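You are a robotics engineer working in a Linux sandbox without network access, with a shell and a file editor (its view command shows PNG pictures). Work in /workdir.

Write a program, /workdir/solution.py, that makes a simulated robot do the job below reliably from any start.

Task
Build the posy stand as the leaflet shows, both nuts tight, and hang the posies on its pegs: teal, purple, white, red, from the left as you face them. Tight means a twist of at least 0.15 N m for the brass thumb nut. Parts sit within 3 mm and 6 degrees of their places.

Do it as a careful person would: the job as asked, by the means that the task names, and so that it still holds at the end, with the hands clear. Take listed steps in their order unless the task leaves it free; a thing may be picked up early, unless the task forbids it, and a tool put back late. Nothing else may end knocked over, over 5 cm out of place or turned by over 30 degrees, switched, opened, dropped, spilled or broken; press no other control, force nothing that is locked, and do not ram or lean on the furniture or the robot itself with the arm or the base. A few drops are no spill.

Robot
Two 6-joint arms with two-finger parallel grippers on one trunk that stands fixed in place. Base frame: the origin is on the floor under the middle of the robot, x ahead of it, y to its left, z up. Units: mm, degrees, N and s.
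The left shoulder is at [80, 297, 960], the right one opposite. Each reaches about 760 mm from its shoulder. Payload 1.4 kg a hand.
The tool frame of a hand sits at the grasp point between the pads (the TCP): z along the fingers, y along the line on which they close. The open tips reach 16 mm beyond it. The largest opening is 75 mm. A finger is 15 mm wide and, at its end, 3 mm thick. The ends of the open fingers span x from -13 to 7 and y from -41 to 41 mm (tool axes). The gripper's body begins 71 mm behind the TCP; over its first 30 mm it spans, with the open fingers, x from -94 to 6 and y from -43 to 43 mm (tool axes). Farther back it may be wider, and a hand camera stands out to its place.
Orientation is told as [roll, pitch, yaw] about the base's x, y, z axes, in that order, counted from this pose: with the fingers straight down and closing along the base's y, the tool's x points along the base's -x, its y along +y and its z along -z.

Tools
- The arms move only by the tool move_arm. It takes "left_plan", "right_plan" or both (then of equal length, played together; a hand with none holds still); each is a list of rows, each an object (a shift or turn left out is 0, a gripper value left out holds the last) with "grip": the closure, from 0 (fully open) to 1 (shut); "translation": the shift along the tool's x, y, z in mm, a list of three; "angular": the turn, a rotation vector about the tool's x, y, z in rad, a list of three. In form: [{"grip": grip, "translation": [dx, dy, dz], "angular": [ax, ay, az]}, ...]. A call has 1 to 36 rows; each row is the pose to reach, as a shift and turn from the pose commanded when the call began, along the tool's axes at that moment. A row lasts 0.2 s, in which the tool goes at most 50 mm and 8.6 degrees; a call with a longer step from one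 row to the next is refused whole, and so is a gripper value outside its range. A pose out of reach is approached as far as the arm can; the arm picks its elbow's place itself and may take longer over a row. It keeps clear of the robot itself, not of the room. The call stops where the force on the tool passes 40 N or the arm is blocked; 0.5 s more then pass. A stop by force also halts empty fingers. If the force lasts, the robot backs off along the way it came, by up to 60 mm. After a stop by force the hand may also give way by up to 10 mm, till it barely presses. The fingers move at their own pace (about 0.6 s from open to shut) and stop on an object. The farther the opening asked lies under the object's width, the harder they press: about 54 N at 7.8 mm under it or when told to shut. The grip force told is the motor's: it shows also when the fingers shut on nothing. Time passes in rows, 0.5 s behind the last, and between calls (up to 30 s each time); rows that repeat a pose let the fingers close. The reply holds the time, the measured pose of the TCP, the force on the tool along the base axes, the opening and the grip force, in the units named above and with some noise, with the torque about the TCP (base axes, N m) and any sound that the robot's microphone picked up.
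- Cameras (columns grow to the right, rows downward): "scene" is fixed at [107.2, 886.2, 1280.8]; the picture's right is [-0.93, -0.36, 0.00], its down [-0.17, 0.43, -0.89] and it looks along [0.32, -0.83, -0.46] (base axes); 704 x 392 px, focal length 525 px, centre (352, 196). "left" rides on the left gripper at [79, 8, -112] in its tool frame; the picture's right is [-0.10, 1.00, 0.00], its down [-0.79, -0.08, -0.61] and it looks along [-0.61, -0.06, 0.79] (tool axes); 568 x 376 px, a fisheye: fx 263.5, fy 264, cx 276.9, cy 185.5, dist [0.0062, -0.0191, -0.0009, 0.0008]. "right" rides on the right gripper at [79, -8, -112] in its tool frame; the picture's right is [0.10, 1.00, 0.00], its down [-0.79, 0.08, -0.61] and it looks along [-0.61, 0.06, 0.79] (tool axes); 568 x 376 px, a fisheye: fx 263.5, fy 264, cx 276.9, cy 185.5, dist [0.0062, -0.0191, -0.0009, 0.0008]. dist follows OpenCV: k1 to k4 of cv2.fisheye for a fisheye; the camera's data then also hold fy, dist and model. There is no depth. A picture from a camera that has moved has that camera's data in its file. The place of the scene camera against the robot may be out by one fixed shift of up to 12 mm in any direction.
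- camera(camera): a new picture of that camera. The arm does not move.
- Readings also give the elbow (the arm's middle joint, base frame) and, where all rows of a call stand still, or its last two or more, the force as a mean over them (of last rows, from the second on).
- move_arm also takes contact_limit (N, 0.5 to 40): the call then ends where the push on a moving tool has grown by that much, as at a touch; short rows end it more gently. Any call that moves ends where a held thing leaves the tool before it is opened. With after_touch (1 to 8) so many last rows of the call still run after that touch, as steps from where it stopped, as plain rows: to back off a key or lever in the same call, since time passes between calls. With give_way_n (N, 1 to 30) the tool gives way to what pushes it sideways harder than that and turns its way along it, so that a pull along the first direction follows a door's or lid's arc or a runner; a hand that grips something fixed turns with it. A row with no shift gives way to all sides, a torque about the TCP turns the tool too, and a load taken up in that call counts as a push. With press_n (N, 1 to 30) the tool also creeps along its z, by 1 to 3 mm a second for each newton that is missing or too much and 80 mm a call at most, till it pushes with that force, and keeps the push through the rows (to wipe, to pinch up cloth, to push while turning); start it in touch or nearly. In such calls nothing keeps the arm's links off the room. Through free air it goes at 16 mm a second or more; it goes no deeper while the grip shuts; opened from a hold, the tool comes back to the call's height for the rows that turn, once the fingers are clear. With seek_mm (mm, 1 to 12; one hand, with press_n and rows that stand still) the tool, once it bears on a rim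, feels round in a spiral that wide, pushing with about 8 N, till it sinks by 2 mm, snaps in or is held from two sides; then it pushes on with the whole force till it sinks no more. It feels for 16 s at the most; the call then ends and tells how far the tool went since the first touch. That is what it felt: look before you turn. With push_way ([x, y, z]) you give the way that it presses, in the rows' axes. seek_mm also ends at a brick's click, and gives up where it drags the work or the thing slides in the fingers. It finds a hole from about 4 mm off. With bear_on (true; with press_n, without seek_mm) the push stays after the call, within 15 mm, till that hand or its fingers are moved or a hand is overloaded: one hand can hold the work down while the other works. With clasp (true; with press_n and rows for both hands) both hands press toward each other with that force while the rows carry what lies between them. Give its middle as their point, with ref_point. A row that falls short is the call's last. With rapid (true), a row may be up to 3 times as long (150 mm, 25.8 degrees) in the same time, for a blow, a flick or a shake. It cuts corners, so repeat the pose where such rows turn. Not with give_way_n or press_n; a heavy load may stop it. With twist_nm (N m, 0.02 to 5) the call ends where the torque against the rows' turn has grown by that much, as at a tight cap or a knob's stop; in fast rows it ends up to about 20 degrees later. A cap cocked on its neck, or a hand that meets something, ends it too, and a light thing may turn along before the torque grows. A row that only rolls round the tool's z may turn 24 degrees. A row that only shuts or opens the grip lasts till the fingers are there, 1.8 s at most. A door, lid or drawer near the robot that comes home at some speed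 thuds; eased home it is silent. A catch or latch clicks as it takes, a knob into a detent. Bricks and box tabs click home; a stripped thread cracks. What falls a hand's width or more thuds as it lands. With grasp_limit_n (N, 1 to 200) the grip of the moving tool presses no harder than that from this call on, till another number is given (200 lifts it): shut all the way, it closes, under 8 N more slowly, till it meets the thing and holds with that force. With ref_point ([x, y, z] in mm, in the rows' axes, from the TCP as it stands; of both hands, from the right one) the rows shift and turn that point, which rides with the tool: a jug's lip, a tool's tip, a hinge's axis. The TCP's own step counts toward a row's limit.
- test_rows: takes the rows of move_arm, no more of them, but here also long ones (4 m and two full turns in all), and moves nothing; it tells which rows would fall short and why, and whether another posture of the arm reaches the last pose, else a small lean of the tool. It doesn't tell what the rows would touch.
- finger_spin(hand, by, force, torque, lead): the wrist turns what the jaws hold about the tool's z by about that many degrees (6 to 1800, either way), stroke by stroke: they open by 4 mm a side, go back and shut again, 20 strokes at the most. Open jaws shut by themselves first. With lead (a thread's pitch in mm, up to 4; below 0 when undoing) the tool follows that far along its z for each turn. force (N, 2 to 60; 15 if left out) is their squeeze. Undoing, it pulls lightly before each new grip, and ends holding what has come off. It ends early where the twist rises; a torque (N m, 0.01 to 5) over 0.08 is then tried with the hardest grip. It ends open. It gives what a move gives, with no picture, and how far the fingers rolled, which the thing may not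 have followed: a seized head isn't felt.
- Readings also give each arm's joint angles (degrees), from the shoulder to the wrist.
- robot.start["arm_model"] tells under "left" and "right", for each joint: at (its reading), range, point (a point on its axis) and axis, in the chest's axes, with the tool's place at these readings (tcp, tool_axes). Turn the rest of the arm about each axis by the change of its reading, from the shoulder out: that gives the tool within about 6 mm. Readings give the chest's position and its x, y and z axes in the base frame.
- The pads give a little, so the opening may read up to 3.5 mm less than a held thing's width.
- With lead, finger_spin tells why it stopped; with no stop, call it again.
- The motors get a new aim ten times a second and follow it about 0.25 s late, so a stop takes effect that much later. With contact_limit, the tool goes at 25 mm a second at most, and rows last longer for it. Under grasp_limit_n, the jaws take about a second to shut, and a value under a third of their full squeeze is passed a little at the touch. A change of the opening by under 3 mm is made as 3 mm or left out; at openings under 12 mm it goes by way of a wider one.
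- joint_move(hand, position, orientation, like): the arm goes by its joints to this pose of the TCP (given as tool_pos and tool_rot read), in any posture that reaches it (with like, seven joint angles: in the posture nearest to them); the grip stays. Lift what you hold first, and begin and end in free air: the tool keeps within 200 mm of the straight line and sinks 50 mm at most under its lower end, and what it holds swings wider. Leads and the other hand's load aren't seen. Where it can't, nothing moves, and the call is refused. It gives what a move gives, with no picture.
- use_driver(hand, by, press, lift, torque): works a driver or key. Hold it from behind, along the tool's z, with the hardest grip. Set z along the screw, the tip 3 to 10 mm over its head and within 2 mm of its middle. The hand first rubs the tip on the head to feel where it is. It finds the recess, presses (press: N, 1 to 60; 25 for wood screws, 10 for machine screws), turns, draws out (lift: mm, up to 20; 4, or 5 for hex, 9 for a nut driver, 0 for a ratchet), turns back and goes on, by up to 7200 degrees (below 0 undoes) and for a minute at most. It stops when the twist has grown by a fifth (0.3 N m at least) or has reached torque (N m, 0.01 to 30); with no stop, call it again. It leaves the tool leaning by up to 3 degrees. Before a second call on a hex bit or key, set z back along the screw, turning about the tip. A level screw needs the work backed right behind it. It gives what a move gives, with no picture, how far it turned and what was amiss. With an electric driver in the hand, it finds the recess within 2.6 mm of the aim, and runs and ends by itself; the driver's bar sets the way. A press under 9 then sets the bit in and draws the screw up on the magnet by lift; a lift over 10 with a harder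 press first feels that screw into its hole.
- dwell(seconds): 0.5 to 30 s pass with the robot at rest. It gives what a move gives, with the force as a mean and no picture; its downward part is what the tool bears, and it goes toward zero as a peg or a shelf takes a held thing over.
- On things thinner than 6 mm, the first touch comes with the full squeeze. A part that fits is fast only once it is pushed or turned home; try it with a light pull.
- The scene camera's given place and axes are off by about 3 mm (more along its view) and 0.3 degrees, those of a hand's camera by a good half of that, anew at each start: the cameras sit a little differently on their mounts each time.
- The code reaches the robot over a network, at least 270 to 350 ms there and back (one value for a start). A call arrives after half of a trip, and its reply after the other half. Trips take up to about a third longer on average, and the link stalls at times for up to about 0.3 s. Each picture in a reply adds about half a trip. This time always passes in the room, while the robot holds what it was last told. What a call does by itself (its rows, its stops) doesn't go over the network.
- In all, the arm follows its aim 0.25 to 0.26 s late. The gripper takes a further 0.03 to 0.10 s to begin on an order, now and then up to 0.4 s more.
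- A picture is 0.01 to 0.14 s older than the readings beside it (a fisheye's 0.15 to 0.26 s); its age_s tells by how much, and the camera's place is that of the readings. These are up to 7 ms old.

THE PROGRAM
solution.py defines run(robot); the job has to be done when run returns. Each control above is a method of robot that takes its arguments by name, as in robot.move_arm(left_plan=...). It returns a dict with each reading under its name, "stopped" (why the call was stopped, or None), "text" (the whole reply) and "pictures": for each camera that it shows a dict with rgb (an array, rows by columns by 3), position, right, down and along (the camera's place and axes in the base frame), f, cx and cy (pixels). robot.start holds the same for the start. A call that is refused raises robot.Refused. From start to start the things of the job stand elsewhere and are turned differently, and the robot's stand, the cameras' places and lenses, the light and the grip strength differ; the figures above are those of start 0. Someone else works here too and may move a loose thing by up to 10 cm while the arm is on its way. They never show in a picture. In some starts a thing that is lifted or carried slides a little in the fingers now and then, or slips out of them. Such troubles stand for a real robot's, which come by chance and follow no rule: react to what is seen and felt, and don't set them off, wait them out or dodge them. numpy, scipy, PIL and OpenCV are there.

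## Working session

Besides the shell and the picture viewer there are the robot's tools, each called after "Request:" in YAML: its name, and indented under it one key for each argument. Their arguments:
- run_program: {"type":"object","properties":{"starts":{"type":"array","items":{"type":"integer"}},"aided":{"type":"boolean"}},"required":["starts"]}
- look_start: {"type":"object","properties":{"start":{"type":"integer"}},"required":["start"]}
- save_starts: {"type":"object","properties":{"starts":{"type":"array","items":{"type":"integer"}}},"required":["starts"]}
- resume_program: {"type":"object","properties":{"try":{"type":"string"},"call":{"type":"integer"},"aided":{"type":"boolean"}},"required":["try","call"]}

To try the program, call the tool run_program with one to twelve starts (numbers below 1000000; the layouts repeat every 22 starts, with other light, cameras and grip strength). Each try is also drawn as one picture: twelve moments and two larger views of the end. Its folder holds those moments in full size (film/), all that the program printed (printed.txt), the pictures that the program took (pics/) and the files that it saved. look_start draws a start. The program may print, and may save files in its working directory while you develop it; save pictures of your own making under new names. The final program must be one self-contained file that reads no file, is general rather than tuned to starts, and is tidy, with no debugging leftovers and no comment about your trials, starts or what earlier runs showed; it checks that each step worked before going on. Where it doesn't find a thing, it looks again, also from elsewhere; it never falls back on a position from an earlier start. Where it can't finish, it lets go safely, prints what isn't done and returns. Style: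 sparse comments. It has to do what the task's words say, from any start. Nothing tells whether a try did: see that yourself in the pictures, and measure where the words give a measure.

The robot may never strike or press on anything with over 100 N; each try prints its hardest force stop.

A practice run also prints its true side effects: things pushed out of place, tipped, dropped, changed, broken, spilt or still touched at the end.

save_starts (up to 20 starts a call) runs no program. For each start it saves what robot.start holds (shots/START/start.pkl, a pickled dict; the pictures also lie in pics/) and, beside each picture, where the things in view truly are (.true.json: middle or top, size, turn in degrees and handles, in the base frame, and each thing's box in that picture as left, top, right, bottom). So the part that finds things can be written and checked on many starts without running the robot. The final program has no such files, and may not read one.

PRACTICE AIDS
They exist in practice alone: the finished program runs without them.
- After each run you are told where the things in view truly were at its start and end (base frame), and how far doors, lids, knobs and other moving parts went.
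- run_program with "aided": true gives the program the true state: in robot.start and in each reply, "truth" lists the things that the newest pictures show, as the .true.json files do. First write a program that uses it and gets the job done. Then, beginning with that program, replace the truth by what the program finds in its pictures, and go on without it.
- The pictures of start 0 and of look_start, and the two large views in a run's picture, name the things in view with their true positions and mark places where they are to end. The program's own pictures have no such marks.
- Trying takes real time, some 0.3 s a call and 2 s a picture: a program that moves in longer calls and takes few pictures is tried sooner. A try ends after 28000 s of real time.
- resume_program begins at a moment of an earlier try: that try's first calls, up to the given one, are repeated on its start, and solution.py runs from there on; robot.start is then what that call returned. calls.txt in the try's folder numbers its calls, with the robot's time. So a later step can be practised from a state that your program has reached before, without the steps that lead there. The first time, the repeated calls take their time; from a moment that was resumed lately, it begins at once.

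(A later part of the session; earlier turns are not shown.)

Request:
run_program:
  starts: [200,201,203,205,206,208,209,210]
  aided: true

```text
start 200: the program ran to its end; ended at 3224 s after 1034 calls; force stops 1, the hardest at 45 N; side effects: ps willow on the floor; picture: runs/029_start200/film.png
truly, at the start (base frame, mm): stand base middle [617.0, -41.0, 753.0], turned 89.0 degrees; square post middle [566.0, 149.0, 751.0], turned -91.0 degrees; square post middle [620.0, 217.0, 751.0], turned -96.0 degrees; peg rail middle [367.0, -12.0, 751.0], turned -97.0 degrees; teal posy middle [538.0, -347.0, 751.0], turned -93.0 degrees; purple posy middle [302.0, -350.0, 751.0], turned -94.0 degrees; white posy middle [301.0, -245.0, 751.0], turned -111.0 degrees; red posy middle [478.0, -249.0, 751.0], turned -99.0 degrees; brass thumb nut middle [262.0, 7.0, 747.0], turned 135.0 degrees; brass thumb nut middle [284.0, -86.0, 747.0], turned 88.0 degrees
truly, at the end (base frame, mm): stand base middle [465.0, 47.0, 753.0], turned -98.0 degrees; square post middle [484.0, 181.0, 861.0], turned 81.0 degrees; square post middle [448.0, -87.0, 861.0], turned 81.0 degrees; peg rail middle [450.0, 49.0, 952.0], turned -98.0 degrees; teal posy middle [257.0, -511.0, 11.0], turned 7.0 degrees; purple posy middle [302.0, -350.0, 751.0], turned -94.0 degrees; white posy middle [301.0, -245.0, 751.0], turned -111.0 degrees; red posy middle [478.0, -249.0, 751.0], turned -99.0 degrees; brass thumb nut middle [486.0, 181.0, 970.0], turned -111.0 degrees; brass thumb nut middle [449.0, -88.0, 970.0], turned 32.0 degrees; red berry cluster middle [522.0, 417.0, 766.0], turned 169.0 degrees; cream rose middle [522.0, 493.0, 766.0], turned 132.0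 degrees; teal succulent middle [600.0, 417.0, 765.0], turned -117.0 degrees; cream rose middle [600.0, 493.0, 766.0], turned -154.0 degrees; drilled board middle [600.0, 455.0, 749.0], turned -90.0 degrees
 pick : stopped in row 36 (right hand): the arm was blocked; the commanded pose is now the measured one
Setback: stopped in row 36 (right hand): the arm was blocked; the commanded pose is now the measured one
[535 1859] STEP hang teal -90.0
[540 1872] SETBACK in confirm : the teal isn't where it was
Setback: the teal isn't where it was
[544 1881] STEP hang teal -90.0
[570 1976] SETBACK in confirm : the teal isn't where it was
Setback: the teal isn't where it was
Setback: can't find the teal
Setback: can't find the teal
Setback: can't find the teal
Setback: can't find the teal
[836 2660] STEP hang teal -90.0
[848 2702] SETBACK in pick : missed the teal
Setback: missed the teal
[851 2710] STEP hang teal -90.0
[862 2741] SETBACK in pick : missed the teal
Setback: missed the teal
[865 2746] STEP hang teal -90.0
[876 2779] SETBACK in pick : missed the teal
Setback: missed the teal
[880 2787] STEP hang teal -90.0
[891 2818] SETBACK in pick : missed the teal
Setback: missed the teal
[894 2824] STEP hang teal -90.0
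[905 2852] SETBACK in pick : missed the teal
Setback: missed the teal
[911 2863] STEP hang teal -90.0
[922 2893] SETBACK in pick : missed the teal
Setback: missed the teal
[928 2909] STEP hang teal -90.0
[966 3052] SETBACK in align : out of the right arm's reach
Setback: out of the right arm's reach
[967 3061] SETBACK in put_down : stopped in row 36 (right hand): the force on the tool passed its limit at 45 N (the readings are from after the stop) (hand on the robot's body); the commanded pose is now the measured one
Setback: stopped in row 36 (right hand): the force on the tool passed its limit at 45 N (the readings are from after the stop) (hand on the robot's body); the commanded pose is now the measured one
[968 3062] SETBACK in put_down : stopped in row 2 (right hand): the arm was blocked (hand on the robot's body); the commanded pose is now the measured one
Setback: stopped in row 2 (right hand): the arm was blocked (hand on the robot's body); the commanded pose is now the measured one
[969 3064] SETBACK in put_down : stopped in row 4 (right hand): the arm was blocked (arm near the robot's body); the commanded pose is now the measured one
Setback: stopped in row 4 (right hand): the arm was blocked (arm near the robot's body); the commanded pose is now the measured one
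[980 3104] STEP hang teal -90.0
[985 3115] SETBACK in confirm : the teal isn't where it was
Setback: the teal isn't where it was
Setback: can't find the teal
[1034 3224] END cpu 255

start 201: the program ran to its end; ended at 1988 s after 611 calls; force stops 0; side effects: none; picture: runs/029_start201/film.png
truly, at the start (base frame, mm): stand base middle [579.0, 31.0, 753.0], turned -91.0 degrees; square post middle [650.0, 271.0, 751.0], turned -91.0 degrees; square post middle [498.0, 315.0, 751.0], turned -91.0 degrees; peg rail middle [477.0, 76.0, 751.0], turned -91.0 degrees; teal posy middle [544.0, -246.0, 751.0], turned -95.0 degrees; purple posy middle [375.0, -269.0, 751.0], turned -95.0 degrees; white posy middle [344.0, -112.0, 751.0], turned -94.0 degrees; red posy middle [554.0, -170.0, 751.0], turned -90.0 degrees; brass thumb nut middle [372.0, -39.0, 747.0], turned -100.0 degrees; brass thumb nut middle [315.0, -22.0, 747.0], turned 75.0 degrees
truly, at the end (base frame, mm): stand base middle [451.0, 74.0, 753.0], turned -92.0 degrees; square post middle [455.0, 209.0, 860.0], turned -94.0 degrees; square post middle [447.0, -61.0, 860.0], turned -94.0 degrees; peg rail middle [433.0, 75.0, 952.0], turned -92.0 degrees; teal posy middle [428.0, 165.0, 893.0], turned -91.0 degrees; purple posy middle [425.0, 105.0, 893.0], turned -89.0 degrees; white posy middle [423.0, 45.0, 894.0], turned -92.0 degrees; red posy middle [422.0, -15.0, 893.0], turned -93.0 degrees; brass thumb nut middle [447.0, -61.0, 970.0], turned -138.0 degrees; brass thumb nut middle [455.0, 209.0, 970.0], turned 18.0 degrees; posy stand leaflet middle [825.0, -12.0, 873.0], turned -81.0 degrees
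[32 103] STEP plant_post post 1
[64 192] STEP plant_post post -1
[110 321] STEP bring_base
[137 416] STEP fit_rail
[190 547] STEP start_nut nut 1
[223 659] STEP tighten nut 1
[338 1073] STEP start_nut nut -1
[361 1156] STEP tighten nut -1
[460 1529] STEP hang teal -90.0
[499 1638] STEP hang purple -30.0
[525 1717] STEP hang white 30.0
[570 1867] STEP hang red 90.0
[611 1988] STEP done
[611 1988] END cpu 142

start 203: the program ran to its end; ended at 1348 s after 440 calls; force stops 0; side effects: none; picture: runs/029_start203/film.png
truly, at the start (base frame, mm): stand base middle [463.0, -5.0, 753.0], turned -85.0 degrees; square post middle [546.0, 209.0, 751.0], turned -92.0 degrees; square post middle [412.0, 290.0, 751.0], turned -85.0 degrees; peg rail middle [319.0, 58.0, 751.0], turned -100.0 degrees; teal posy middle [454.0, -310.0, 751.0], turned -102.0 degrees; purple posy middle [235.0, -329.0, 751.0], turned -82.0 degrees; white posy middle [276.0, -236.0, 751.0], turned -75.0 degrees; red posy middle [454.0, -220.0, 751.0], turned -90.0 degrees; brass thumb nut middle [227.0, 91.0, 747.0], turned -163.0 degrees; brass thumb nut middle [301.0, -138.0, 747.0], turned -38.0 degrees; posy stand leaflet middle [658.0, -71.0, 873.0], turned -88.0 degrees; red berry cluster middle [472.0, 467.0, 766.0], turned 169.0 degrees
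truly, at the end (base frame, mm): stand base middle [463.0, -5.0, 753.0], turned -85.0 degrees; square post middle [452.0, 130.0, 861.0], turned -175.0 degrees; square post middle [474.0, -139.0, 861.0], turned -85.0 degrees; peg rail middle [447.0, -6.0, 952.0], turned -85.0 degrees; teal posy middle [454.0, -310.0, 751.0], turned -102.0 degrees; purple posy middle [235.0, -329.0, 751.0], turned -82.0 degrees; white posy middle [276.0, -236.0, 751.0], turned -75.0 degrees; red posy middle [454.0, -220.0, 751.0], turned -90.0 degrees; brass thumb nut middle [227.0, 91.0, 747.0], turned -163.0 degrees; brass thumb nut middle [155.0, -244.0, 747.0], turned -137.0 degrees; red berry cluster middle [472.0, 467.0, 766.0], turned 169.0 degrees; teal succulent middle [550.0, 467.0, 765.0], turned -117.0 degrees; posy stand leaflet middle [658.0, -71.0, 873.0], turned -88.0 degrees; cream rose middle [472.0, 543.0, 766.0], turned 132.0 degrees; drilled board middle [550.0, 505.0, 749.0], turned -90.0 degrees
ud
Setback: the nut won't go onto the stud
[384 1183] SETBACK in put_down : the nut slipped out
Setback: the nut slipped out
[440 1348] STEP start_nut nut 1
[440 1348] SETBACK in plan : can't get at the nut
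Setback: can't get at the nut
[440 1348] STEP start_nut nut 1
[440 1348] SETBACK in plan : can't get at the nut
Setback: can't get at the nut
[440 1348] STEP start_nut nut 1
[440 1348] SETBACK in plan : can't get at the nut
Setback: can't get at the nut
[440 1348] STEP start_nut nut 1
[440 1348] SETBACK in plan : can't get at the nut
Setback: can't get at the nut
[440 1348] STEP start_nut nut 1
[440 1348] SETBACK in plan : can't get at the nut
Setback: can't get at the nut
[440 1348] STEP start_nut nut 1
[440 1348] SETBACK in plan : can't get at the nut
Setback: can't get at the nut
[440 1348] STEP start_nut nut 1
[440 1348] SETBACK in plan : can't get at the nut
Setback: can't get at the nut
[440 1348] STEP start_nut nut 1
[440 1348] SETBACK in plan : can't get at the nut
Setback: can't get at the nut
[440 1348] STEP start_nut nut 1
[440 1348] SETBACK in plan : can't get at the nut
Setback: can't get at the nut
[440 1348] STEP start_nut nut 1
[440 1348] SETBACK in plan : can't get at the nut
Setback: can't get at the nut
[440 1348] STEP start_nut nut 1
[440 1348] SETBACK in plan : can't get at the nut
Setback: can't get at the nut
[440 1348] STEP start_nut nut 1
[440 1348] SETBACK in plan : can't get at the nut
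Setback: can't get at the nut
[440 1348] STEP start_nut nut 1
[440 1348] SETBACK in plan : can't get at the nut
Setback: can't get at the nut
[440 1348] STEP start_nut nut 1
[440 1348] SETBACK in plan : can't get at the nut
Setback: can't get at the nut
[440 1348] STEP start_nut nut 1
[440 1348] SETBACK in plan : can't get at the nut
Setback: can't get at the nut
[440 1348] STEP start_nut nut 1
[440 1348] SETBACK in plan : can't get at the nut
Setback: can't get at the nut
[440 1348] STEP start_nut nut 1
[440 1348] SETBACK in plan : can't get at the nut
Setback: can't get at the nut
[440 1348] STEP start_nut nut 1
[440 1348] SETBACK in plan : can't get at the nut
Setback: can't get at the nut
[440 1348] STEP start_nut nut 1
[440 1348] SETBACK in plan : can't get at the nut
Setback: can't get at the nut
[440 1348] STEP start_nut nut 1
[440 1348] SETBACK in plan : can't get at the nut
Setback: can't get at the nut
[440 1348] STEP start_nut nut 1
[440 1348] SETBACK in plan : can't get at the nut
Setback: can't get at the nut
[440 1348] END cpu 154

start 205: the program ran to its end; ended at 2051 s after 615 calls; force stops 0; side effects: none; picture: runs/029_start205/film.png
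truly, at the start (base frame, mm): stand base middle [648.0, 120.0, 753.0], turned 86.0 degrees; square post middle [512.0, 378.0, 751.0], turned -90.0 degrees; square post middle [686.0, 329.0, 751.0], turned -88.0 degrees; peg rail middle [405.0, 157.0, 751.0], turned -97.0 degrees; teal posy middle [493.0, -159.0, 751.0], turned -81.0 degrees; purple posy middle [301.0, -177.0, 751.0], turned -99.0 degrees; white posy middle [312.0, -58.0, 751.0], turned -103.0 degrees; red posy middle [499.0, -74.0, 751.0], turned -82.0 degrees; brass thumb nut middle [302.0, 16.0, 747.0], turned -65.0 degrees; brass thumb nut middle [237.0, 95.0, 747.0], turned 22.0 degrees
truly, at the end (base frame, mm): stand base middle [448.0, 148.0, 753.0], turned -66.0 degrees; square post middle [393.0, 270.0, 860.0], turned 112.0 degrees; square post middle [504.0, 25.0, 860.0], turned 113.0 degrees; peg rail middle [433.0, 141.0, 952.0], turned -65.0 degrees; teal posy middle [385.0, 218.0, 894.0], turned -45.0 degrees; purple posy middle [416.0, 167.0, 893.0], turned -69.0 degrees; white posy middle [435.0, 110.0, 894.0], turned -56.0 degrees; red posy middle [461.0, 55.0, 894.0], turned -65.0 degrees; brass thumb nut middle [504.0, 25.0, 970.0], turned -11.0 degrees; brass thumb nut middle [393.0, 270.0, 970.0], turned 103.0 degrees; posy stand leaflet middle [838.0, 69.0, 873.0], turned -93.0 degrees
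[32 100] STEP plant_post post -1
[64 200] STEP plant_post post 1
[74 228] SETBACK in pick : the post slipped out
Setback: the post slipped out
[81 248] STEP plant_post post 1
[126 382] STEP bring_base
[191 610] STEP fit_rail
[220 702] STEP start_nut nut 1
[243 777] STEP tighten nut 1
[372 1244] STEP start_nut nut -1
[395 1323] STEP tighten nut -1
[506 1715] STEP hang teal -90.0
[535 1816] STEP hang purple -30.0
[560 1890] STEP hang white 30.0
[589 1960] STEP hang red 90.0
[615 2050] STEP done
[615 2050] END cpu 119

start 206: the program ran to its end; ended at 1916 s after 668 calls; force stops 0; side effects: none; picture: runs/029_start206/film.png
truly, at the start (base frame, mm): stand base middle [523.0, 57.0, 753.0], turned 91.0 degrees; square post middle [488.0, 256.0, 751.0], turned -88.0 degrees; square post middle [586.0, 349.0, 751.0], turned -65.0 degrees; peg rail middle [422.0, 34.0, 751.0], turned 91.0 degrees; teal posy middle [527.0, -263.0, 751.0], turned -110.0 degrees; purple posy middle [338.0, -256.0, 751.0], turned -82.0 degrees; white posy middle [304.0, -157.0, 751.0], turned -94.0 degrees; red posy middle [461.0, -170.0, 751.0], turned -84.0 degrees; brass thumb nut middle [303.0, 38.0, 747.0], turned 42.0 degrees; brass thumb nut middle [327.0, -30.0, 747.0], turned 37.0 degrees
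truly, at the end (base frame, mm): stand base middle [430.0, 124.0, 753.0], turned -86.0 degrees; square post middle [421.0, 260.0, 861.0], turned 94.0 degrees; square post middle [440.0, -15.0, 861.0], turned 94.0 degrees; peg rail middle [417.0, 115.0, 969.0], turned -87.0 degrees; teal posy middle [527.0, -263.0, 751.0], turned -110.0 degrees; purple posy middle [338.0, -256.0, 751.0], turned -82.0 degrees; white posy middle [304.0, -157.0, 751.0], turned -94.0 degrees; red posy middle [461.0, -170.0, 751.0], turned -84.0 degrees; brass thumb nut middle [303.0, 38.0, 747.0], turned 42.0 degrees; brass thumb nut middle [515.0, -14.0, 747.0], turned 32.0 degrees; red berry cluster middle [522.0, 517.0, 766.0], turned 169.0 degrees; cream rose middle [522.0, 593.0, 766.0], turned 132.0 degrees; teal succulent middle [600.0, 517.0, 765.0], turned -117.0 degrees; posy stand leaflet middle [847.0, -69.0, 873.0], turned -95.0 degrees
 nut 1
[563 1674] SETBACK in tighten : missed the nut on its stud
Setback: missed the nut on its stud
[563 1674] STEP tighten nut 1
[569 1688] SETBACK in tighten : missed the nut on its stud
Setback: missed the nut on its stud
[569 1688] STEP tighten nut 1
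[575 1702] SETBACK in tighten : missed the nut on its stud
Setback: missed the nut on its stud
[575 1702] STEP tighten nut 1
[581 1716] SETBACK in tighten : missed the nut on its stud
Setback: missed the nut on its stud
[581 1716] STEP tighten nut 1
[586 1727] SETBACK in tighten : missed the nut on its stud
Setback: missed the nut on its stud
[586 1727] STEP tighten nut 1
[591 1738] SETBACK in tighten : missed the nut on its stud
Setback: missed the nut on its stud
[591 1738] STEP tighten nut 1
[597 1752] SETBACK in tighten : missed the nut on its stud
Setback: missed the nut on its stud
[597 1752] STEP tighten nut 1
[603 1766] SETBACK in tighten : missed the nut on its stud
Setback: missed the nut on its stud
[603 1766] STEP tighten nut 1
[608 1777] SETBACK in tighten : missed the nut on its stud
Setback: missed the nut on its stud
[608 1777] STEP tighten nut 1
[614 1791] SETBACK in tighten : missed the nut on its stud
Setback: missed the nut on its stud
[614 1791] STEP tighten nut 1
[619 1803] SETBACK in tighten : missed the nut on its stud
Setback: missed the nut on its stud
[619 1803] STEP tighten nut 1
[624 1814] SETBACK in tighten : missed the nut on its stud
Setback: missed the nut on its stud
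[624 1814] STEP tighten nut 1
[629 1825] SETBACK in tighten : missed the nut on its stud
Setback: missed the nut on its stud
[629 1825] STEP tighten nut 1
[634 1836] SETBACK in tighten : missed the nut on its stud
Setback: missed the nut on its stud
[634 1836] STEP tighten nut 1
[640 1851] SETBACK in tighten : missed the nut on its stud
Setback: missed the nut on its stud
[640 1851] STEP tighten nut 1
[646 1865] SETBACK in tighten : missed the nut on its stud
Setback: missed the nut on its stud
[646 1865] STEP tighten nut 1
[651 1876] SETBACK in tighten : missed the nut on its stud
Setback: missed the nut on its stud
[651 1876] STEP tighten nut 1
[657 1890] SETBACK in tighten : missed the nut on its stud
Setback: missed the nut on its stud
[657 1890] STEP tighten nut 1
[662 1902] SETBACK in tighten : missed the nut on its stud
Setback: missed the nut on its stud
[662 1902] STEP tighten nut 1
[668 1916] SETBACK in tighten : missed the nut on its stud
Setback: missed the nut on its stud
[668 1916] END cpu 133

start 208: the program ran to its end; ended at 1462 s after 515 calls; force stops 0; side effects: none; picture: runs/029_start208/film.png
truly, at the start (base frame, mm): stand base middle [660.0, 166.0, 753.0], turned 97.0 degrees; square post middle [576.0, 365.0, 751.0], turned -94.0 degrees; square post middle [578.0, 456.0, 751.0], turned -72.0 degrees; peg rail middle [509.0, 130.0, 751.0], turned -76.0 degrees; teal posy middle [552.0, -176.0, 751.0], turned -85.0 degrees; purple posy middle [350.0, -178.0, 751.0], turned -82.0 degrees; white posy middle [339.0, -66.0, 751.0], turned -122.0 degrees; red posy middle [530.0, -95.0, 751.0], turned -86.0 degrees; brass thumb nut middle [403.0, 142.0, 747.0], turned 149.0 degrees; brass thumb nut middle [400.0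, 77.0, 747.0], turned -81.0 degrees
truly, at the end (base frame, mm): stand base middle [452.0, 125.0, 753.0], turned -68.0 degrees; square post middle [401.0, 250.0, 861.0], turned 112.0 degrees; square post middle [508.0, -2.0, 861.0], turned 112.0 degrees; peg rail middle [445.0, 113.0, 970.0], turned -67.0 degrees; teal posy middle [552.0, -176.0, 751.0], turned -85.0 degrees; purple posy middle [350.0, -178.0, 751.0], turned -82.0 degrees; white posy middle [339.0, -66.0, 751.0], turned -122.0 degrees; red posy middle [259.0, 168.0, 751.0], turned -6.0 degrees; brass thumb nut middle [318.0, 293.0, 747.0], turned -29.0 degrees; brass thumb nut middle [461.0, -58.0, 747.0], turned -86.0 degrees; posy stand leaflet middle [862.0, 108.0, 873.0], turned -85.0 degrees
 nut 1
[411 1224] SETBACK in tighten : missed the nut on its stud
Setback: missed the nut on its stud
[411 1224] STEP tighten nut 1
[417 1238] SETBACK in tighten : missed the nut on its stud
Setback: missed the nut on its stud
[417 1238] STEP tighten nut 1
[422 1249] SETBACK in tighten : missed the nut on its stud
Setback: missed the nut on its stud
[422 1249] STEP tighten nut 1
[428 1263] SETBACK in tighten : missed the nut on its stud
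Setback: missed the nut on its stud
[428 1263] STEP tighten nut 1
[433 1274] SETBACK in tighten : missed the nut on its stud
Setback: missed the nut on its stud
[433 1274] STEP tighten nut 1
[438 1285] SETBACK in tighten : missed the nut on its stud
Setback: missed the nut on its stud
[438 1285] STEP tighten nut 1
[443 1296] SETBACK in tighten : missed the nut on its stud
Setback: missed the nut on its stud
[443 1296] STEP tighten nut 1
[449 1310] SETBACK in tighten : missed the nut on its stud
Setback: missed the nut on its stud
[449 1310] STEP tighten nut 1
[455 1324] SETBACK in tighten : missed the nut on its stud
Setback: missed the nut on its stud
[455 1324] STEP tighten nut 1
[461 1338] SETBACK in tighten : missed the nut on its stud
Setback: missed the nut on its stud
[461 1338] STEP tighten nut 1
[467 1352] SETBACK in tighten : missed the nut on its stud
Setback: missed the nut on its stud
[467 1352] STEP tighten nut 1
[472 1364] SETBACK in tighten : missed the nut on its stud
Setback: missed the nut on its stud
[472 1364] STEP tighten nut 1
[477 1375] SETBACK in tighten : missed the nut on its stud
Setback: missed the nut on its stud
[477 1375] STEP tighten nut 1
[482 1386] SETBACK in tighten : missed the nut on its stud
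Setback: missed the nut on its stud
[482 1386] STEP tighten nut 1
[487 1397] SETBACK in tighten : missed the nut on its stud
Setback: missed the nut on its stud
[487 1397] STEP tighten nut 1
[493 1411] SETBACK in tighten : missed the nut on its stud
Setback: missed the nut on its stud
[493 1411] STEP tighten nut 1
[499 1426] SETBACK in tighten : missed the nut on its stud
Setback: missed the nut on its stud
[499 1426] STEP tighten nut 1
[504 1437] SETBACK in tighten : missed the nut on its stud
Setback: missed the nut on its stud
[504 1437] STEP tighten nut 1
[510 1451] SETBACK in tighten : missed the nut on its stud
Setback: missed the nut on its stud
[510 1451] STEP tighten nut 1
[515 1462] SETBACK in tighten : missed the nut on its stud
Setback: missed the nut on its stud
[515 1462] END cpu 114

start 209: the program ran to its end; ended at 2279 s after 960 calls; force stops 19, the hardest at 46 N; side effects: ps rail is still touched; picture: runs/029_start209/film.png
truly, at the start (base frame, mm): stand base middle [531.0, 146.0, 753.0], turned -85.0 degrees; square post middle [598.0, 364.0, 751.0], turned -84.0 degrees; square post middle [566.0, 452.0, 751.0], turned -74.0 degrees; peg rail middle [394.0, 133.0, 751.0], turned -102.0 degrees; teal posy middle [507.0, -148.0, 751.0], turned -79.0 degrees; purple posy middle [335.0, -146.0, 751.0], turned -93.0 degrees; white posy middle [338.0, -70.0, 751.0], turned -88.0 degrees; red posy middle [504.0, -70.0, 751.0], turned -90.0 degrees; brass thumb nut middle [296.0, 72.0, 747.0], turned 119.0 degrees; brass thumb nut middle [285.0, 21.0, 747.0], turned -109.0 degrees
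truly, at the end (base frame, mm): stand base middle [403.0, 151.0, 753.0], turned -98.0 degrees; square post middle [423.0, 285.0, 861.0], turned -98.0 degrees; square post middle [368.0, 90.0, 851.0], turned 179.0 degrees; peg rail middle [318.0, 255.0, 840.0], turned -79.0 degrees; teal posy middle [507.0, -148.0, 751.0], turned -79.0 degrees; purple posy middle [335.0, -146.0, 751.0], turned -93.0 degrees; white posy middle [304.0, -75.0, 751.0], turned -91.0 degrees; red posy middle [436.0, 370.0, 751.0], turned -115.0 degrees; brass thumb nut middle [296.0, 72.0, 747.0], turned 119.0 degrees; brass thumb nut middle [285.0, 21.0, 747.0], turned -109.0 degrees; red berry cluster middle [522.0, 617.0, 766.0], turned 169.0 degrees; teal succulent middle [600.0, 617.0, 765.0], turned -117.0 degrees
and): the force on the tool passed its limit at 46 N (the readings are from after the stop); the commanded pose is now the measured one
Setback: stopped in row 5 (left hand): the force on the tool passed its limit at 46 N (the readings are from after the stop); the commanded pose is now the measured one
[944 2248] SETBACK in put_down : stopped in row 6 (left hand): the force on the tool passed its limit at 42 N (the readings are from after the stop); the commanded pose is now the measured one
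Setback: stopped in row 6 (left hand): the force on the tool passed its limit at 42 N (the readings are from after the stop); the commanded pose is now the measured one
[947 2253] SETBACK in put_down : stopped in row 7 (left hand): the force on the tool passed its limit at 45 N (the readings are from after the stop); the commanded pose is now the measured one
Setback: stopped in row 7 (left hand): the force on the tool passed its limit at 45 N (the readings are from after the stop); the commanded pose is now the measured one
[950 2259] SETBACK in put_down : stopped in row 7 (left hand): the force on the tool passed its limit at 44 N (the readings are from after the stop); the commanded pose is now the measured one
Setback: stopped in row 7 (left hand): the force on the tool passed its limit at 44 N (the readings are from after the stop); the commanded pose is now the measured one
[954 2268] SETBACK in put_down : stopped in row 4 (left hand): the force on the tool passed its limit at 41 N (the readings are from after the stop); the commanded pose is now the measured one
Setback: stopped in row 4 (left hand): the force on the tool passed its limit at 41 N (the readings are from after the stop); the commanded pose is now the measured one
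[957 2273] SETBACK in put_down : stopped in row 8 (left hand): the force on the tool passed its limit at 42 N (the readings are from after the stop); the commanded pose is now the measured one
Setback: stopped in row 8 (left hand): the force on the tool passed its limit at 42 N (the readings are from after the stop); the commanded pose is now the measured one
[960 2279] SETBACK in put_down : stopped in row 8 (left hand): the force on the tool passed its limit at 41 N (the readings are from after the stop); the commanded pose is now the measured one
Setback: stopped in row 8 (left hand): the force on the tool passed its limit at 41 N (the readings are from after the stop); the commanded pose is now the measured one
[960 2279] END cpu 211

start 210: the program ran to its end; ended at 2028 s after 611 calls; force stops 0; side effects: none; picture: runs/029_start210/film.png
truly, at the start (base frame, mm): stand base middle [470.0, 95.0, 753.0], turned -99.0 degrees; square post middle [528.0, 312.0, 751.0], turned -93.0 degrees; square post middle [517.0, 411.0, 751.0], turned -71.0 degrees; peg rail middle [317.0, 127.0, 751.0], turned -82.0 degrees; teal posy middle [479.0, -207.0, 751.0], turned -105.0 degrees; purple posy middle [242.0, -205.0, 751.0], turned -74.0 degrees; white posy middle [299.0, -81.0, 751.0], turned -93.0 degrees; red posy middle [458.0, -115.0, 751.0], turned -92.0 degrees; brass thumb nut middle [236.0, 8.0, 747.0], turned -171.0 degrees; brass thumb nut middle [191.0, 56.0, 747.0], turned 111.0 degrees
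truly, at the end (base frame, mm): stand base middle [429.0, 95.0, 753.0], turned -89.0 degrees; square post middle [427.0, 230.0, 860.0], turned -92.0 degrees; square post middle [432.0, -40.0, 860.0], turned -91.0 degrees; peg rail middle [412.0, 96.0, 952.0], turned -89.0 degrees; teal posy middle [402.0, 185.0, 893.0], turned -88.0 degrees; purple posy middle [402.0, 125.0, 894.0], turned -89.0 degrees; white posy middle [405.0, 66.0, 893.0], turned -87.0 degrees; red posy middle [405.0, 5.0, 894.0], turned -88.0 degrees; brass thumb nut middle [432.0, -40.0, 970.0], turned 67.0 degrees; brass thumb nut middle [427.0, 230.0, 970.0], turned 26.0 degrees; posy stand leaflet middle [759.0, -27.0, 873.0], turned -109.0 degrees
[32 105] STEP plant_post post 1
[75 216] STEP plant_post post -1
[115 334] STEP bring_base
[147 448] STEP fit_rail
[180 531] STEP start_nut nut 1
[205 624] STEP tighten nut 1
[326 1076] STEP start_nut nut -1
[369 1218] STEP tighten nut -1
[468 1600] STEP hang teal -90.0
[508 1709] STEP hang purple -30.0
[531 1780] STEP hang white 30.0
[536 1792] SETBACK in confirm : the white isn't where it was
Setback: the white isn't where it was
[540 1804] STEP hang white 30.0
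[580 1931] STEP hang red 90.0
[611 2027] STEP done
[611 2027] END cpu 141
```

```bash
cd /workdir/runs; for s in 200 203 206 208 209; do echo == $s; grep -v '^Setback' 029_start$s/printed.txt | awk '{k=$0; sub(/^\[[0-9 ]*\] /,"",k); if(c[k]++<3) print substr($0,1,170)}' | head -40; done
```

```text
== 200
[32 96] STEP plant_post post -1
[76 227] STEP plant_post post 1
[119 345] STEP bring_base
[119 345] SETBACK in plan : can't get at the rail
[119 345] SETBACK in plan : can't get at the rail
[119 345] SETBACK in plan : can't get at the rail
[168 547] STEP fit_rail
[199 633] STEP start_nut nut 1
[222 718] STEP tighten nut 1
[327 1098] SETBACK in tighten : stopped in row 19 (right hand): the held thing left the tool; the commanded pose is now the measured one
[327 1098] STEP tighten nut 1
[335 1124] SETBACK in tighten : stopped in row 17 (right hand): the held thing left the tool; the commanded pose is now the measured one
[335 1124] STEP tighten nut 1
[347 1167] SETBACK in tighten : stopped in row 19 (right hand): the held thing left the tool; the commanded pose is now the measured one
[353 1191] SETBACK in tighten : stopped in row 24 (right hand): the held thing left the tool; the commanded pose is now the measured one
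[383 1290] STEP start_nut nut -1
[408 1372] STEP tighten nut -1
[514 1769] STEP hang teal -90.0
[528 1828] SETBACK in hang : stopped in row 28 (right hand): the arm was blocked; the commanded pose is now the measured one
[534 1846] SETBACK in put_down : out of the right arm's reach
[534 1846] STEP hang teal -90.0
[535 1859] SETBACK in pick : stopped in row 36 (right hand): the arm was blocked; the commanded pose is now the measured one
[535 1859] STEP hang teal -90.0
[540 1872] SETBACK in confirm : the teal isn't where it was
[570 1976] SETBACK in confirm : the teal isn't where it was
[848 2702] SETBACK in pick : missed the teal
[862 2741] SETBACK in pick : missed the teal
[876 2779] SETBACK in pick : missed the teal
[966 3052] SETBACK in align : out of the right arm's reach
[967 3061] SETBACK in put_down : stopped in row 36 (right hand): the force on the tool passed its limit at 45 N (the readings are from after the stop) (hand on the robot'
[968 3062] SETBACK in put_down : stopped in row 2 (right hand): the arm was blocked (hand on the robot's body); the commanded pose is now the measured one
[969 3064] SETBACK in put_down : stopped in row 4 (right hand): the arm was blocked (arm near the robot's body); the commanded pose is now the measured one
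[985 3115] SETBACK in confirm : the teal isn't where it was
[1034 3224] END cpu 255
== 203
[32 110] STEP plant_post post 1
[66 204] STEP plant_post post -1
[111 339] STEP fit_rail
[144 426] STEP start_nut nut 1
[209 643] SETBACK in start_nut : the nut won't go onto the stud
[216 663] STEP start_nut nut 1
[225 689] SETBACK in start_nut : the nut slipped out
[284 878] STEP start_nut nut 1
[383 1174] SETBACK in start_nut : the nut won't go onto the stud
[384 1183] SETBACK in put_down : the nut slipped out
[440 1348] SETBACK in plan : can't get at the nut
[440 1348] SETBACK in plan : can't get at the nut
[440 1348] SETBACK in plan : can't get at the nut
[440 1348] END cpu 154
== 206
[32 99] STEP plant_post post -1
[70 202] STEP plant_post post 1
[92 261] SETBACK in pick : the post slipped out
[99 278] STEP plant_post post 1
[126 360] STEP bring_base
[199 610] STEP fit_rail
[246 729] STEP start_nut nut 1
[340 1014] SETBACK in start_nut : the nut won't go onto the stud
[347 1036] STEP start_nut nut 1
[440 1315] SETBACK in start_nut : the nut won't go onto the stud
[447 1336] STEP start_nut nut 1
[542 1613] STEP tighten nut 1
[552 1649] SETBACK in tighten : missed the nut on its stud
[552 1649] STEP tighten nut 1
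[558 1663] SETBACK in tighten : missed the nut on its stud
[558 1663] STEP tighten nut 1
[563 1674] SETBACK in tighten : missed the nut on its stud
[668 1916] END cpu 133
== 208
[32 100] STEP plant_post post -1
[70 212] STEP plant_post post 1
[103 311] STEP bring_base
[193 618] STEP fit_rail
[226 708] STEP start_nut nut 1
[301 934] SETBACK in start_nut : the nut won't go onto the stud
[308 954] STEP start_nut nut 1
[384 1161] STEP tighten nut 1
[390 1176] SETBACK in tighten : missed the nut on its stud
[390 1176] STEP tighten nut 1
[395 1187] SETBACK in tighten : missed the nut on its stud
[395 1187] STEP tighten nut 1
[400 1199] SETBACK in tighten : missed the nut on its stud
[515 1462] END cpu 114
== 209
[32 102] STEP plant_post post 1
[127 317] SETBACK in plant_post : the post won't enter its socket
[135 348] STEP plant_post post 1
[221 536] SETBACK in plant_post : the post won't enter its socket
[229 564] STEP plant_post post 1
[324 776] STEP plant_post post -1
[375 927] STEP bring_base
[422 1089] STEP bring_base
[435 1133] STEP fit_rail
[544 1365] SETBACK in fit_rail : the rail won't go onto the studs
[552 1398] STEP fit_rail
[665 1638] SETBACK in fit_rail : the rail won't go onto the studs
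[673 1667] STEP fit_rail
[781 1894] SETBACK in fit_rail : the rail won't go onto the studs
[905 2172] SETBACK in put_down : stopped in row 9 (left hand): the force on the tool passed its limit at 40 N (the readings are from after the stop); the commanded pose i
[908 2180] SETBACK in put_down : stopped in row 7 (left hand): the force on the tool passed its limit at 42 N (the readings are from after the stop); the commanded pose i
[911 2186] SETBACK in put_down : stopped in row 4 (left hand): the force on the tool passed its limit at 46 N (the readings are from after the stop); the commanded pose i
[914 2193] SETBACK in put_down : stopped in row 7 (left hand): the force on the tool passed its limit at 43 N (the readings are from after the stop); the commanded pose i
[917 2198] SETBACK in put_down : stopped in row 5 (left hand): the force on the tool passed its limit at 43 N (the readings are from after the stop); the commanded pose i
[920 2204] SETBACK in put_down : stopped in row 3 (left hand): the force on the tool passed its limit at 42 N (the readings are from after the stop); the commanded pose i
[923 2209] SETBACK in put_down : stopped in row 6 (left hand): the force on the tool passed its limit at 43 N (the readings are from after the stop); the commanded pose i
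[926 2215] SETBACK in put_down : stopped in row 8 (left hand): the force on the tool passed its limit at 43 N (the readings are from after the stop); the commanded pose i
[929 2221] SETBACK in put_down : stopped in row 5 (left hand): the force on the tool passed its limit at 43 N (the readings are from after the stop); the commanded pose i
[932 2226] SETBACK in put_down : stopped in row 7 (left hand): the force on the tool passed its limit at 43 N (the readings are from after the stop); the commanded pose i
[935 2232] SETBACK in put_down : stopped in row 5 (left hand): the force on the tool passed its limit at 45 N (the readings are from after the stop); the commanded pose i
[938 2238] SETBACK in put_down : stopped in row 6 (left hand): the force on the tool passed its limit at 45 N (the readings are from after the stop); the commanded pose i
[941 2243] SETBACK in put_down : stopped in row 5 (left hand): the force on the tool passed its limit at 46 N (the readings are from after the stop); the commanded pose i
[944 2248] SETBACK in put_down : stopped in row 6 (left hand): the force on the tool passed its limit at 42 N (the readings are from after the stop); the commanded pose i
[947 2253] SETBACK in put_down : stopped in row 7 (left hand): the force on the tool passed its limit at 45 N (the readings are from after the stop); the commanded pose i
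[950 2259] SETBACK in put_down : stopped in row 7 (left hand): the force on the tool passed its limit at 44 N (the readings are from after the stop); the commanded pose i
[954 2268] SETBACK in put_down : stopped in row 4 (left hand): the force on the tool passed its limit at 41 N (the readings are from after the stop); the commanded pose i
[957 2273] SETBACK in put_down : stopped in row 8 (left hand): the force on the tool passed its limit at 42 N (the readings are from after the stop); the commanded pose i
[960 2279] SETBACK in put_down : stopped in row 8 (left hand): the force on the tool passed its limit at 41 N (the readings are from after the stop); the commanded pose i
[960 2279] END cpu 211
```

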